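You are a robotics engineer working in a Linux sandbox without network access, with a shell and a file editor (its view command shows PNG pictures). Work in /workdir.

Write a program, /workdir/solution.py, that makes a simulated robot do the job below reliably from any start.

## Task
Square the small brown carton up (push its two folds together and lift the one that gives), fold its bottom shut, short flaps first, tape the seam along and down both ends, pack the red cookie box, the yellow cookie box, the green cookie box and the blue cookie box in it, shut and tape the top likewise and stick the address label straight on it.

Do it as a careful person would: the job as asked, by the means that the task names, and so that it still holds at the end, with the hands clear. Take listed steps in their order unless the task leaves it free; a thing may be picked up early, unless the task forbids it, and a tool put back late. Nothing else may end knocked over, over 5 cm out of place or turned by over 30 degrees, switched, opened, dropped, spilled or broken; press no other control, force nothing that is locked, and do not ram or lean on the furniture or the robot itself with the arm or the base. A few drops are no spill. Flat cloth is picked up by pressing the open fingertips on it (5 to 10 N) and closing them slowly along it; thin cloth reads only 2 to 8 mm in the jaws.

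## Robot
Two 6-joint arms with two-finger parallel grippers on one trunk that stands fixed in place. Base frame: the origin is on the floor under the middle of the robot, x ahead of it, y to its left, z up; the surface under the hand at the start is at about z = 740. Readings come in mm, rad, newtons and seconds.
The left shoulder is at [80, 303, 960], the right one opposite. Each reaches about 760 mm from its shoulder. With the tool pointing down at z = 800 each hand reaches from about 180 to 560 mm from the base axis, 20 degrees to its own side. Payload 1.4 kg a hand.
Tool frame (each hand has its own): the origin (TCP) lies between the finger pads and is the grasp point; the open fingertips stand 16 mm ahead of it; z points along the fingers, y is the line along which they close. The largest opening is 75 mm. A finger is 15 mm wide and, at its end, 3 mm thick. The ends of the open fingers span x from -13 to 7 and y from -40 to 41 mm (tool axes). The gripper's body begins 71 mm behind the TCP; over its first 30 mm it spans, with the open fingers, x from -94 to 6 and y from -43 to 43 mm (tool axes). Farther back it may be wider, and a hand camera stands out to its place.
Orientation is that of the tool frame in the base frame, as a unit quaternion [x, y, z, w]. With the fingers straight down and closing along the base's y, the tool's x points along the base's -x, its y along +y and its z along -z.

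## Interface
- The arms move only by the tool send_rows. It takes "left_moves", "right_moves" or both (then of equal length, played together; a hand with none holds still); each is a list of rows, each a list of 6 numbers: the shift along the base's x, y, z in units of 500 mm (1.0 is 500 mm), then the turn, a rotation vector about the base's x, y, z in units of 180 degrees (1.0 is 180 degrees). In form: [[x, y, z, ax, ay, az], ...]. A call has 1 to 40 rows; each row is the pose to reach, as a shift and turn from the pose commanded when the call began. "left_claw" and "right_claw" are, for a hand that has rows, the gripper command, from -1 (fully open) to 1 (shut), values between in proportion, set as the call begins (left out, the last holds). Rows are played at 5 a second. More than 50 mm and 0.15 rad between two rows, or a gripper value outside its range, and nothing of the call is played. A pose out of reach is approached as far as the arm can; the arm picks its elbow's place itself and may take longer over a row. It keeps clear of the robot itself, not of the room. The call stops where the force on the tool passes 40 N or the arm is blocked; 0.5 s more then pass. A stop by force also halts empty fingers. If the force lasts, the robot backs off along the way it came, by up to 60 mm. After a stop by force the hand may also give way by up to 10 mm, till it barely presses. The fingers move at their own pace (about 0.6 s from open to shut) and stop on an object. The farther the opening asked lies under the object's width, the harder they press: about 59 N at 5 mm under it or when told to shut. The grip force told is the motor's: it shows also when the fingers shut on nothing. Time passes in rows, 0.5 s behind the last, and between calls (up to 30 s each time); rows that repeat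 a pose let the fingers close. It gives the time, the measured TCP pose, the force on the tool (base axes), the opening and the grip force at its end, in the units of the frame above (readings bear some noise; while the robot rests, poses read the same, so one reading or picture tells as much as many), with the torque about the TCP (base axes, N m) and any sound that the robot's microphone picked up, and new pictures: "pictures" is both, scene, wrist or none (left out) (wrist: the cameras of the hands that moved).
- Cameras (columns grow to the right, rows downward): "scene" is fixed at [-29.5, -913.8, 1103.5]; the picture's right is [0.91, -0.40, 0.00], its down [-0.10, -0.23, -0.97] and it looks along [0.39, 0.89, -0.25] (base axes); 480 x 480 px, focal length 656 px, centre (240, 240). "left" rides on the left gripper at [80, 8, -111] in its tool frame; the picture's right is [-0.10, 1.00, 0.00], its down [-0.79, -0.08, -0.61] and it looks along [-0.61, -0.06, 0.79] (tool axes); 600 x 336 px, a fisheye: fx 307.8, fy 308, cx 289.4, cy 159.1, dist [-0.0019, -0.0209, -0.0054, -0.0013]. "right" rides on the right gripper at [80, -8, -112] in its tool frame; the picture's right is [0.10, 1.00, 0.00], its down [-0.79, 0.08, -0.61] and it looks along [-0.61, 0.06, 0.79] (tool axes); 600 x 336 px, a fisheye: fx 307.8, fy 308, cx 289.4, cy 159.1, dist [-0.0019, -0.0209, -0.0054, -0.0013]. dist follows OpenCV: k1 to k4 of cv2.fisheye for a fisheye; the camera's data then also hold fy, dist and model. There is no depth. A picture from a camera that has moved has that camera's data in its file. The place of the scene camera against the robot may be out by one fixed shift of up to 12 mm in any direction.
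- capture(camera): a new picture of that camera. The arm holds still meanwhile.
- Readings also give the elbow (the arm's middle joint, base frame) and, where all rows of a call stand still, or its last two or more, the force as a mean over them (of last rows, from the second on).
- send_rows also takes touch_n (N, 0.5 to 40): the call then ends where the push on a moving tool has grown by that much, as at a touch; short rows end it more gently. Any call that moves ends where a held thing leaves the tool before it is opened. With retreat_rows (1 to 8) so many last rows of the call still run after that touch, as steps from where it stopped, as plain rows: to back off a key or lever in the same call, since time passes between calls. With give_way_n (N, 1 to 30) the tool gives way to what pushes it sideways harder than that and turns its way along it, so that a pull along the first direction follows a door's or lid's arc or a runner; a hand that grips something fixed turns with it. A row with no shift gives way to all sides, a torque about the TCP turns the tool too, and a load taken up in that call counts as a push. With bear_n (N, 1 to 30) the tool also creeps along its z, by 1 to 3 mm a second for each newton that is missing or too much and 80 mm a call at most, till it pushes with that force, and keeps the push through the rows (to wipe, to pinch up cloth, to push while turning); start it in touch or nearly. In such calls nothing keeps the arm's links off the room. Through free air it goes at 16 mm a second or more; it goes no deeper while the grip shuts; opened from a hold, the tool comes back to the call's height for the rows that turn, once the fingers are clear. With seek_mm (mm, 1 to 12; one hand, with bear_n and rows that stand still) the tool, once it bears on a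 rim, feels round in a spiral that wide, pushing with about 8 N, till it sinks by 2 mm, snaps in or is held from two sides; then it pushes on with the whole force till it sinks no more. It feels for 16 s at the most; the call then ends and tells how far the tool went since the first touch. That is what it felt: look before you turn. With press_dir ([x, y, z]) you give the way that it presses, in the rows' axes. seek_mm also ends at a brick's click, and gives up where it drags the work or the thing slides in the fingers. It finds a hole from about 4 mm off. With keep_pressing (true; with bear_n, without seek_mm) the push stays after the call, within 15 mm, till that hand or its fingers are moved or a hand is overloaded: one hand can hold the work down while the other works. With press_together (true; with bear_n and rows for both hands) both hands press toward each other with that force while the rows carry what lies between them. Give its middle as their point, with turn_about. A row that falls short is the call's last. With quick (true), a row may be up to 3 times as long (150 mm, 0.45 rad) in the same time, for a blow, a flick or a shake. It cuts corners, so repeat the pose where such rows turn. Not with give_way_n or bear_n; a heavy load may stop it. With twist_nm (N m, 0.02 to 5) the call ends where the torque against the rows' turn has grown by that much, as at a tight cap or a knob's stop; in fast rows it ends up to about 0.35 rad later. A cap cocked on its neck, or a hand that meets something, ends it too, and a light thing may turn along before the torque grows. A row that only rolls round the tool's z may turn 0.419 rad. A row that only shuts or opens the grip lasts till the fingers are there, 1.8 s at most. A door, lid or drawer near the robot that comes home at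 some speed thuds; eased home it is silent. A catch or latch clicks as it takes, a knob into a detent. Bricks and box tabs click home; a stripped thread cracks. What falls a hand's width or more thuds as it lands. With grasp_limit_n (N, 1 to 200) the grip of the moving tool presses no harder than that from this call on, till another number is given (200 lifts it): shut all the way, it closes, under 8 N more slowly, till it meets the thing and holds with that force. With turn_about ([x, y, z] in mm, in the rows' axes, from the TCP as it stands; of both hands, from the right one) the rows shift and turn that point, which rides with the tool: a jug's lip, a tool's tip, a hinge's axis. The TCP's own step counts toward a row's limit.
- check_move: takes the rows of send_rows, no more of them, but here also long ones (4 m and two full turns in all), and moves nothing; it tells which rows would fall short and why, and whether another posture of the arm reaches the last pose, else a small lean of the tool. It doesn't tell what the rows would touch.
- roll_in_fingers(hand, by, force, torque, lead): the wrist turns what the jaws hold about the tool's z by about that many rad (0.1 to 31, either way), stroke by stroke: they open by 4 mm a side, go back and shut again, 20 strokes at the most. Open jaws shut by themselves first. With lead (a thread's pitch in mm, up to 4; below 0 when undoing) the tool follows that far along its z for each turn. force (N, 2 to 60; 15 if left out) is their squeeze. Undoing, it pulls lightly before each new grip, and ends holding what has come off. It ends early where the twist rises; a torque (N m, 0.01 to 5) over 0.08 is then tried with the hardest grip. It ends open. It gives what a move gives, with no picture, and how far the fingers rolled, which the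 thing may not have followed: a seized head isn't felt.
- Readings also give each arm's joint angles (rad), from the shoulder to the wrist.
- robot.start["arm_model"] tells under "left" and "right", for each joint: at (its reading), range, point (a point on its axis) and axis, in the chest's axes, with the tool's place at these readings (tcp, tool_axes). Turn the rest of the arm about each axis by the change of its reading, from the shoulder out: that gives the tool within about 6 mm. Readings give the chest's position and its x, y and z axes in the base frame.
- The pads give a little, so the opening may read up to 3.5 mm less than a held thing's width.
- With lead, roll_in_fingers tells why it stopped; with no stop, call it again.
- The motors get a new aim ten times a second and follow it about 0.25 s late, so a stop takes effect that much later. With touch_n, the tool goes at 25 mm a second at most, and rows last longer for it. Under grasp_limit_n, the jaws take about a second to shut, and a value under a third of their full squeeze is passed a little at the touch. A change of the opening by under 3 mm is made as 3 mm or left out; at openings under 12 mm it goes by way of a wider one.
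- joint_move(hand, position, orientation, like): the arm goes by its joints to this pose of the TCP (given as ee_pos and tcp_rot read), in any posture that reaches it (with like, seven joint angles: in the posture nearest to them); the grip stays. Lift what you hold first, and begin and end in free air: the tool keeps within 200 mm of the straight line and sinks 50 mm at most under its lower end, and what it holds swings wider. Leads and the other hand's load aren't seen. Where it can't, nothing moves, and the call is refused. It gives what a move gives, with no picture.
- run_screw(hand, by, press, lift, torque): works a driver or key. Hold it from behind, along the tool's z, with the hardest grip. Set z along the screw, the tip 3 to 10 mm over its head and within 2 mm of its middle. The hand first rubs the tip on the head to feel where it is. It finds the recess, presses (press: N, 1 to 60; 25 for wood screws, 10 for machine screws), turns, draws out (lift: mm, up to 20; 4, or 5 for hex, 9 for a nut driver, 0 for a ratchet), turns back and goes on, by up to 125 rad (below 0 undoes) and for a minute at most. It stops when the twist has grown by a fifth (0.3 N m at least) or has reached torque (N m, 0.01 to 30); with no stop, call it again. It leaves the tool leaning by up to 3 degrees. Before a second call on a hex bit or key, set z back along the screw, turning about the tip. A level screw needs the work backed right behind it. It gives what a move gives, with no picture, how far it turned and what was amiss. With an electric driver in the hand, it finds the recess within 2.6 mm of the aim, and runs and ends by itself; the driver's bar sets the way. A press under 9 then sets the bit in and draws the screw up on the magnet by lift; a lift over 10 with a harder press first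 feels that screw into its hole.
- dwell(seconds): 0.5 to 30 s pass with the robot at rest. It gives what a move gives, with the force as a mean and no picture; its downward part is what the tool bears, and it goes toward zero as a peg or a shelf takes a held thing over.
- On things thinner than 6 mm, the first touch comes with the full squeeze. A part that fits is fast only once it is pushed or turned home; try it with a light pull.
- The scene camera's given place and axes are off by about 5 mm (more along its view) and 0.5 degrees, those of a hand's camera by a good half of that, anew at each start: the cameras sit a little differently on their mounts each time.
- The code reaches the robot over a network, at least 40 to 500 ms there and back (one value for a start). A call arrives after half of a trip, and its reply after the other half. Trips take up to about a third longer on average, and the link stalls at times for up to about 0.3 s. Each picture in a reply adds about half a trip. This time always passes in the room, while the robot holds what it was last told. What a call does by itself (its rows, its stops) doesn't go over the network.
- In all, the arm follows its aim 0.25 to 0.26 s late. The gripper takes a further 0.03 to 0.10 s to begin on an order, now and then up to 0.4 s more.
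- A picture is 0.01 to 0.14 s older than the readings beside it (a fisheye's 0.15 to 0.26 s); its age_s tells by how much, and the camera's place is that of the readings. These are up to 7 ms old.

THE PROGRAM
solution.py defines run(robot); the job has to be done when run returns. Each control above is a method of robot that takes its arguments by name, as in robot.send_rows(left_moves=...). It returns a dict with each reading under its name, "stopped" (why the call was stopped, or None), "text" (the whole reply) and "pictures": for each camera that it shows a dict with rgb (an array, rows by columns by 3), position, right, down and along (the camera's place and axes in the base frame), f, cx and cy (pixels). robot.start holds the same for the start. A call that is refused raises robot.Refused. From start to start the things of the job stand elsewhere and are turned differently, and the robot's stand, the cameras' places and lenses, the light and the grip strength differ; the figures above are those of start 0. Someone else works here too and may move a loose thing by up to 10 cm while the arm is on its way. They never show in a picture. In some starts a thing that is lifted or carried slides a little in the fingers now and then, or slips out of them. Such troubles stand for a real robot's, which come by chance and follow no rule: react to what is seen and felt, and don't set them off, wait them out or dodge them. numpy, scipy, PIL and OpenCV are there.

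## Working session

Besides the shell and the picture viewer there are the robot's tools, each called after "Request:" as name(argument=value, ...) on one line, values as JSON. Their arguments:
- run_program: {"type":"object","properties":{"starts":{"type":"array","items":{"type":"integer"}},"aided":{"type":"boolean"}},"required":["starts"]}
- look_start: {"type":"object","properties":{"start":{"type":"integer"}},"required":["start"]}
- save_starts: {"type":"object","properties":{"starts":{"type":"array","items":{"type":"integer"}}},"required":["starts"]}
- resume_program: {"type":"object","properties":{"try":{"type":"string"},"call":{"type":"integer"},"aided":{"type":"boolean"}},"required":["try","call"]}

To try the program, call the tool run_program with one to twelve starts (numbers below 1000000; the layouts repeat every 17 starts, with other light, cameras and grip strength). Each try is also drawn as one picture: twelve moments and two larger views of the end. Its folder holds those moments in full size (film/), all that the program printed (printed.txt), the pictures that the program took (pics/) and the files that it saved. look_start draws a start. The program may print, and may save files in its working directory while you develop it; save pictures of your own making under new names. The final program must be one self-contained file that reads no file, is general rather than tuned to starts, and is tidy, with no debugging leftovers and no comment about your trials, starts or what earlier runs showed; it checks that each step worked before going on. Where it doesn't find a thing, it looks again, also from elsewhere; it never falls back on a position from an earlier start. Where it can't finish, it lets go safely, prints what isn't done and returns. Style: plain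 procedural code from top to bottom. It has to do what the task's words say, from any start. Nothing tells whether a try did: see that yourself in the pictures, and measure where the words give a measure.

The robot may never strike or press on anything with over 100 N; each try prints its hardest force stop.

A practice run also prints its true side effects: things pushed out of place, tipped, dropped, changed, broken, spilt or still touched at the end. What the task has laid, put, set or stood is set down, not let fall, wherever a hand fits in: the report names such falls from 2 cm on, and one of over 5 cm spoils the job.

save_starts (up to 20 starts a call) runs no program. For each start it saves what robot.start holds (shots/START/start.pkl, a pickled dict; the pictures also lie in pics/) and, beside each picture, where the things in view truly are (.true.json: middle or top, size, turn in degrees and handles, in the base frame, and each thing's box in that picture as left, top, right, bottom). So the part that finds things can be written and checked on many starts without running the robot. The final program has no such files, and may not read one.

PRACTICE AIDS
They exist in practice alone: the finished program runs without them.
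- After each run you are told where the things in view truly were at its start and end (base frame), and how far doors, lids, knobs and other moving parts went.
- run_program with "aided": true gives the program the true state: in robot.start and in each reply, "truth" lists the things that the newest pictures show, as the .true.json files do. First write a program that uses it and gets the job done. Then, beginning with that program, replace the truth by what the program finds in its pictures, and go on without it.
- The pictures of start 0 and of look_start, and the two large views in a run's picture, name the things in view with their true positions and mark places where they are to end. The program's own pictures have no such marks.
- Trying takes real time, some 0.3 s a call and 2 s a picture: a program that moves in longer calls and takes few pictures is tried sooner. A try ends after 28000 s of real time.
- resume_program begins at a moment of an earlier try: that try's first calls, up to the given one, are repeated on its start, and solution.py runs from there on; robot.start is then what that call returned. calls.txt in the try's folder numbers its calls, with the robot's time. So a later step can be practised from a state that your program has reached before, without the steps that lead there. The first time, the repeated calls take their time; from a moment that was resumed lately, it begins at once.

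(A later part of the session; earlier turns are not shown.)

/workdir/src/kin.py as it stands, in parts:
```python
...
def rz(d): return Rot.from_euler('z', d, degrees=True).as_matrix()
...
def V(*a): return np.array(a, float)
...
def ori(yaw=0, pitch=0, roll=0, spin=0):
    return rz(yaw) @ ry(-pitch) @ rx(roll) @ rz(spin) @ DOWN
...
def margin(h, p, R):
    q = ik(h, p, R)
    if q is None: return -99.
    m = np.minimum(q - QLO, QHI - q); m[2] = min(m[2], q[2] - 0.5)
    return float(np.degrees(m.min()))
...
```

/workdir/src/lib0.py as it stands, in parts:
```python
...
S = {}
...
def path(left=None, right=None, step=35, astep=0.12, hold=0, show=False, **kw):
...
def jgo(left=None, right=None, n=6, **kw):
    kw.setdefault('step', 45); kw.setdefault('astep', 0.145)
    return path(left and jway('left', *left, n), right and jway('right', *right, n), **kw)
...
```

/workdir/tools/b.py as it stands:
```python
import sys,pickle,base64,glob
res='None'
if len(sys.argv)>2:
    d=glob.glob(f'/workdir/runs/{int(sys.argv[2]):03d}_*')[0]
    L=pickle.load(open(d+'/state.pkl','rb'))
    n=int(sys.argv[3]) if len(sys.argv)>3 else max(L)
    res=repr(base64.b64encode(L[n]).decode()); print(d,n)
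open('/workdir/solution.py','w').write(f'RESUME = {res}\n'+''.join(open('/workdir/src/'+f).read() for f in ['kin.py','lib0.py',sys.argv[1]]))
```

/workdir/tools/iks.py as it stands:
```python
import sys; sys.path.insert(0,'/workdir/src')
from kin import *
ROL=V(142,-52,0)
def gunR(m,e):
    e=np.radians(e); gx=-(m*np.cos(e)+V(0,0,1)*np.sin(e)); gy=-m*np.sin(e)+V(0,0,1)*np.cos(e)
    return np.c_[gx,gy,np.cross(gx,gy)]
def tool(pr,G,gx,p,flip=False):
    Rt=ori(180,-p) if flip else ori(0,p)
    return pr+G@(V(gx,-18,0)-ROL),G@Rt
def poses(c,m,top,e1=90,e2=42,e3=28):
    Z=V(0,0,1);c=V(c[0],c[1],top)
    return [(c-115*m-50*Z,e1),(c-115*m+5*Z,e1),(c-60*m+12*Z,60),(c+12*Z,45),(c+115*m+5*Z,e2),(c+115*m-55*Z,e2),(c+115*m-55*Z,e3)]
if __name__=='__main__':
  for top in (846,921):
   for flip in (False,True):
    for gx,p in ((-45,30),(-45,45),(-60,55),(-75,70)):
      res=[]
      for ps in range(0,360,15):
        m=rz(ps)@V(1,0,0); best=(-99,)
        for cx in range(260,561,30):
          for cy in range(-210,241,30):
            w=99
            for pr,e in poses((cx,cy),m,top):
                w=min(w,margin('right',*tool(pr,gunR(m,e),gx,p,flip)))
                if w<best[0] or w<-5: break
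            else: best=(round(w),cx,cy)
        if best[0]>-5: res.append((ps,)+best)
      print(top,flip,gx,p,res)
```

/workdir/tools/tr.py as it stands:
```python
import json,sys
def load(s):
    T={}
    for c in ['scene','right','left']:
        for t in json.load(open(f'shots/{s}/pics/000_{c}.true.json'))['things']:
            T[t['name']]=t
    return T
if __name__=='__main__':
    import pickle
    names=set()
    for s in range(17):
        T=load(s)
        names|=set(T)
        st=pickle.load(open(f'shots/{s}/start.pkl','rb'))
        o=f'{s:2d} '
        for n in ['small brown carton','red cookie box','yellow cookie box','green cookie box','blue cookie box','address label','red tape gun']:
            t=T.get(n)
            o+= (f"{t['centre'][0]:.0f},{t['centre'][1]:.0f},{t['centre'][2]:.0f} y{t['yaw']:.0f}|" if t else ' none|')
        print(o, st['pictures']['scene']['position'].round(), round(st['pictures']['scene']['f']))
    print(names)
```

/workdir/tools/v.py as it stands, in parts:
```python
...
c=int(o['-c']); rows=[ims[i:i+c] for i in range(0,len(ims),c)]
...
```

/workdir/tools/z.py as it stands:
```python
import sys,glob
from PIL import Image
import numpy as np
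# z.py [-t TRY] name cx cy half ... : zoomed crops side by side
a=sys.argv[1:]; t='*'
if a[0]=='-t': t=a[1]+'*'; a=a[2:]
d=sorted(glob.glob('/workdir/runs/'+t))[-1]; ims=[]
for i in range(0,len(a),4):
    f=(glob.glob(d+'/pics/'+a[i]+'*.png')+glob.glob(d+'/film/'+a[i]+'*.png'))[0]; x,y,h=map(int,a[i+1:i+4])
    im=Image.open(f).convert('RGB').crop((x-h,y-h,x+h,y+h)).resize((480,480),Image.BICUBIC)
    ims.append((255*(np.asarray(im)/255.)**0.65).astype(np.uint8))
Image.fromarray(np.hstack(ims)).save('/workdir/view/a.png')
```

View /workdir/view/a.png

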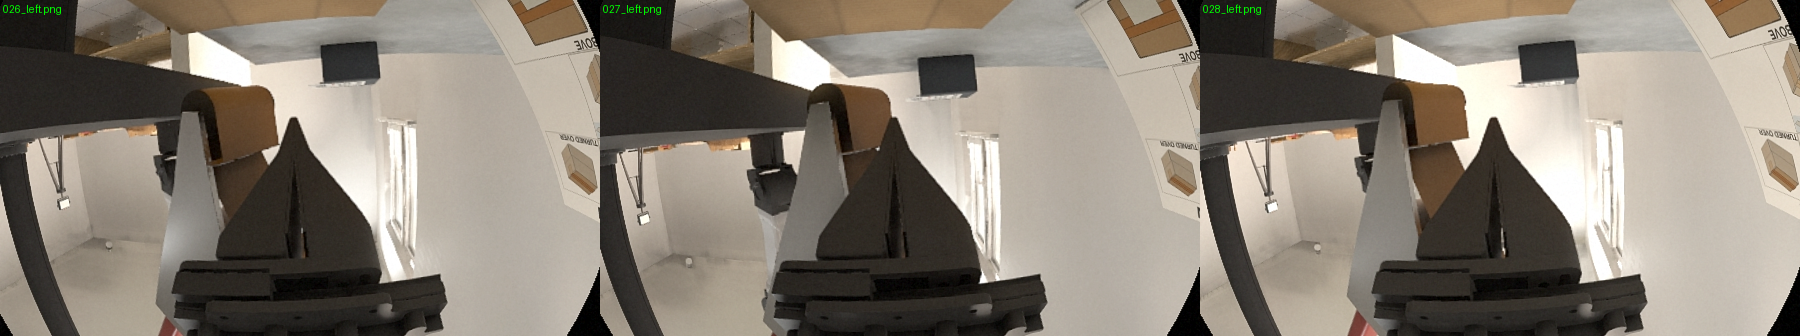

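```bash
cd /workdir
python3 - <<'E'
import sys; sys.path.insert(0,'tools'); sys.path.insert(0,'src')
from tr import load
from kin import *
im=np.full((3*330,6*330,3),255,np.uint8)
for s in range(17):
    T=load(s); ox,oy=(s%6)*330,(s//6)*330
    P=lambda p:(int(ox+180-p[1]*0.24),int(oy+300-p[0]*0.3*0.8))
    def rect(c,yaw,x0,x1,y0,y1,col):
        q=[P(V(*c[:2],0)+rz(yaw)@V(x,y,0)) for x,y in((x0,y0),(x1,y0),(x1,y1),(x0,y1))]; cv2.polylines(im,[np.array(q)],True,col,1)
    cv2.putText(im,str(s),(ox+5,oy+60),0,0.6,(0,0,0)); rect((0,0),0,0,150,-400,400,(0,0,0))
    for x in (200,400,600): cv2.circle(im,P((x,0)),1,(0,0,0),-1)
    o=''
    for n,t in T.items():
        if n=='small brown carton':
            rect(t['centre'],t['yaw'],-100,250,-125,125,(30,90,160)); rect(t['centre'],t['yaw'],-100,100,-125,-50,(30,90,160)); o+=' c%s %s'%(t['centre'][:2],t['yaw'])
        elif 'cookie' in n and 'goal' not in n: rect(t['centre'],t['yaw'],-42,42,-27,27,{'r':(0,0,255),'y':(0,200,200),'g':(0,160,0),'b':(255,0,0)}[n[0]])
        elif 'gun' in n: rect(t['centre'],t['yaw'],-153,153,-62,62,(0,0,150))
        elif 'label' in n or 'leaflet' in n: a,b=t['size'][:2]; rect(t['centre'],t['yaw'],-a/2,a/2,-b/2,b/2,(120,120,120))
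    print(s,o,end=';')
cv2.imwrite('view/a.png',im)
E
python3 -c "import mujoco" 2>&1 | tail -1
```

```text
0  c[350.0, 84.0] -99.0;1  c[412.0, 87.0] -90.0;2 ;3  c[326.0, 75.0] -86.0;4  c[456.0, 30.0] -101.0;5  c[377.0, 119.0] -64.0;6  c[434.0, 146.0] -87.0;7  c[285.0, 96.0] -95.0;8 ;9  c[252.0, 149.0] -69.0;10  c[260.0, 84.0] -86.0;11  c[397.0, 79.0] -77.0;12 ;13  c[306.0, 25.0] -93.0;14  c[303.0, 102.0] -80.0;15 ;16 ;
```

View /workdir/view/a.png

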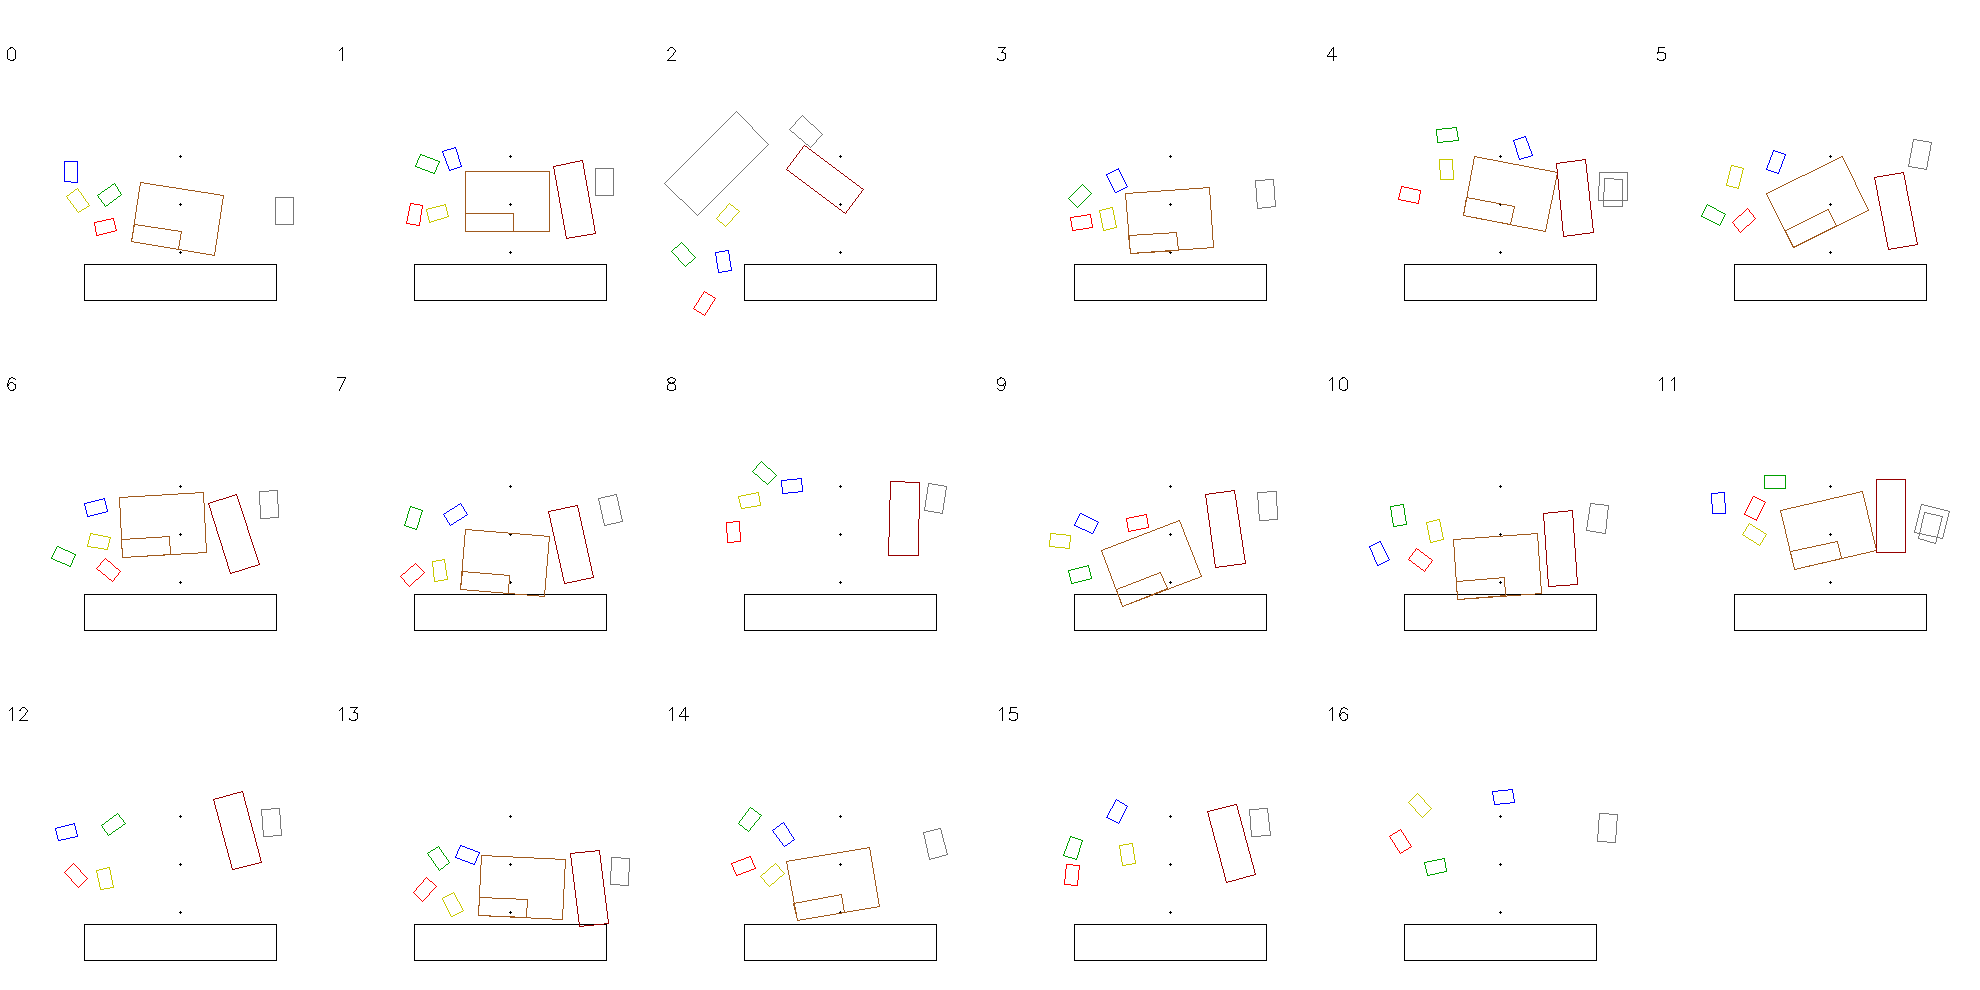

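```bash
cd /workdir && cat > src/p1.py <<'E'
def main():
    out=[]
    for p,y,pi in (((240,170,960),-25,0),((260,260,960),20,8),((190,380,950),65,0),((290,210,930),-75,10)):
        p=V(*p); r=jgo(left=(p,ori(y,pi)),right=(p*V(1,-1,1),ori(-y,pi)),hold=2,pictures='wrist')
        for h in ('left','right'): out.append((h,r['pictures'][h],S['last']))
    pickle.dump((out,S['T']),open('cal.pkl','wb'))
    jgo(left=(V(300,330,1100),ori(30,95)),right=(V(300,-330,1100),ori(-30,95)))
E
python3 tools/b.py p1.py; python3 - <<'E'
import sys; sys.path.insert(0,'src')
from kin import *
for p,y,pi in (((240,170,960),-25,0),((260,260,960),20,8),((190,380,950),65,0),((290,210,930),-75,10),((300,330,1100),30,95)): print(margin('left',V(*p),ori(y,pi)))
E
```

```text
17.137870606667157
21.752895881279063
16.570597183436146
29.12571579404185
16.5944047340897
```

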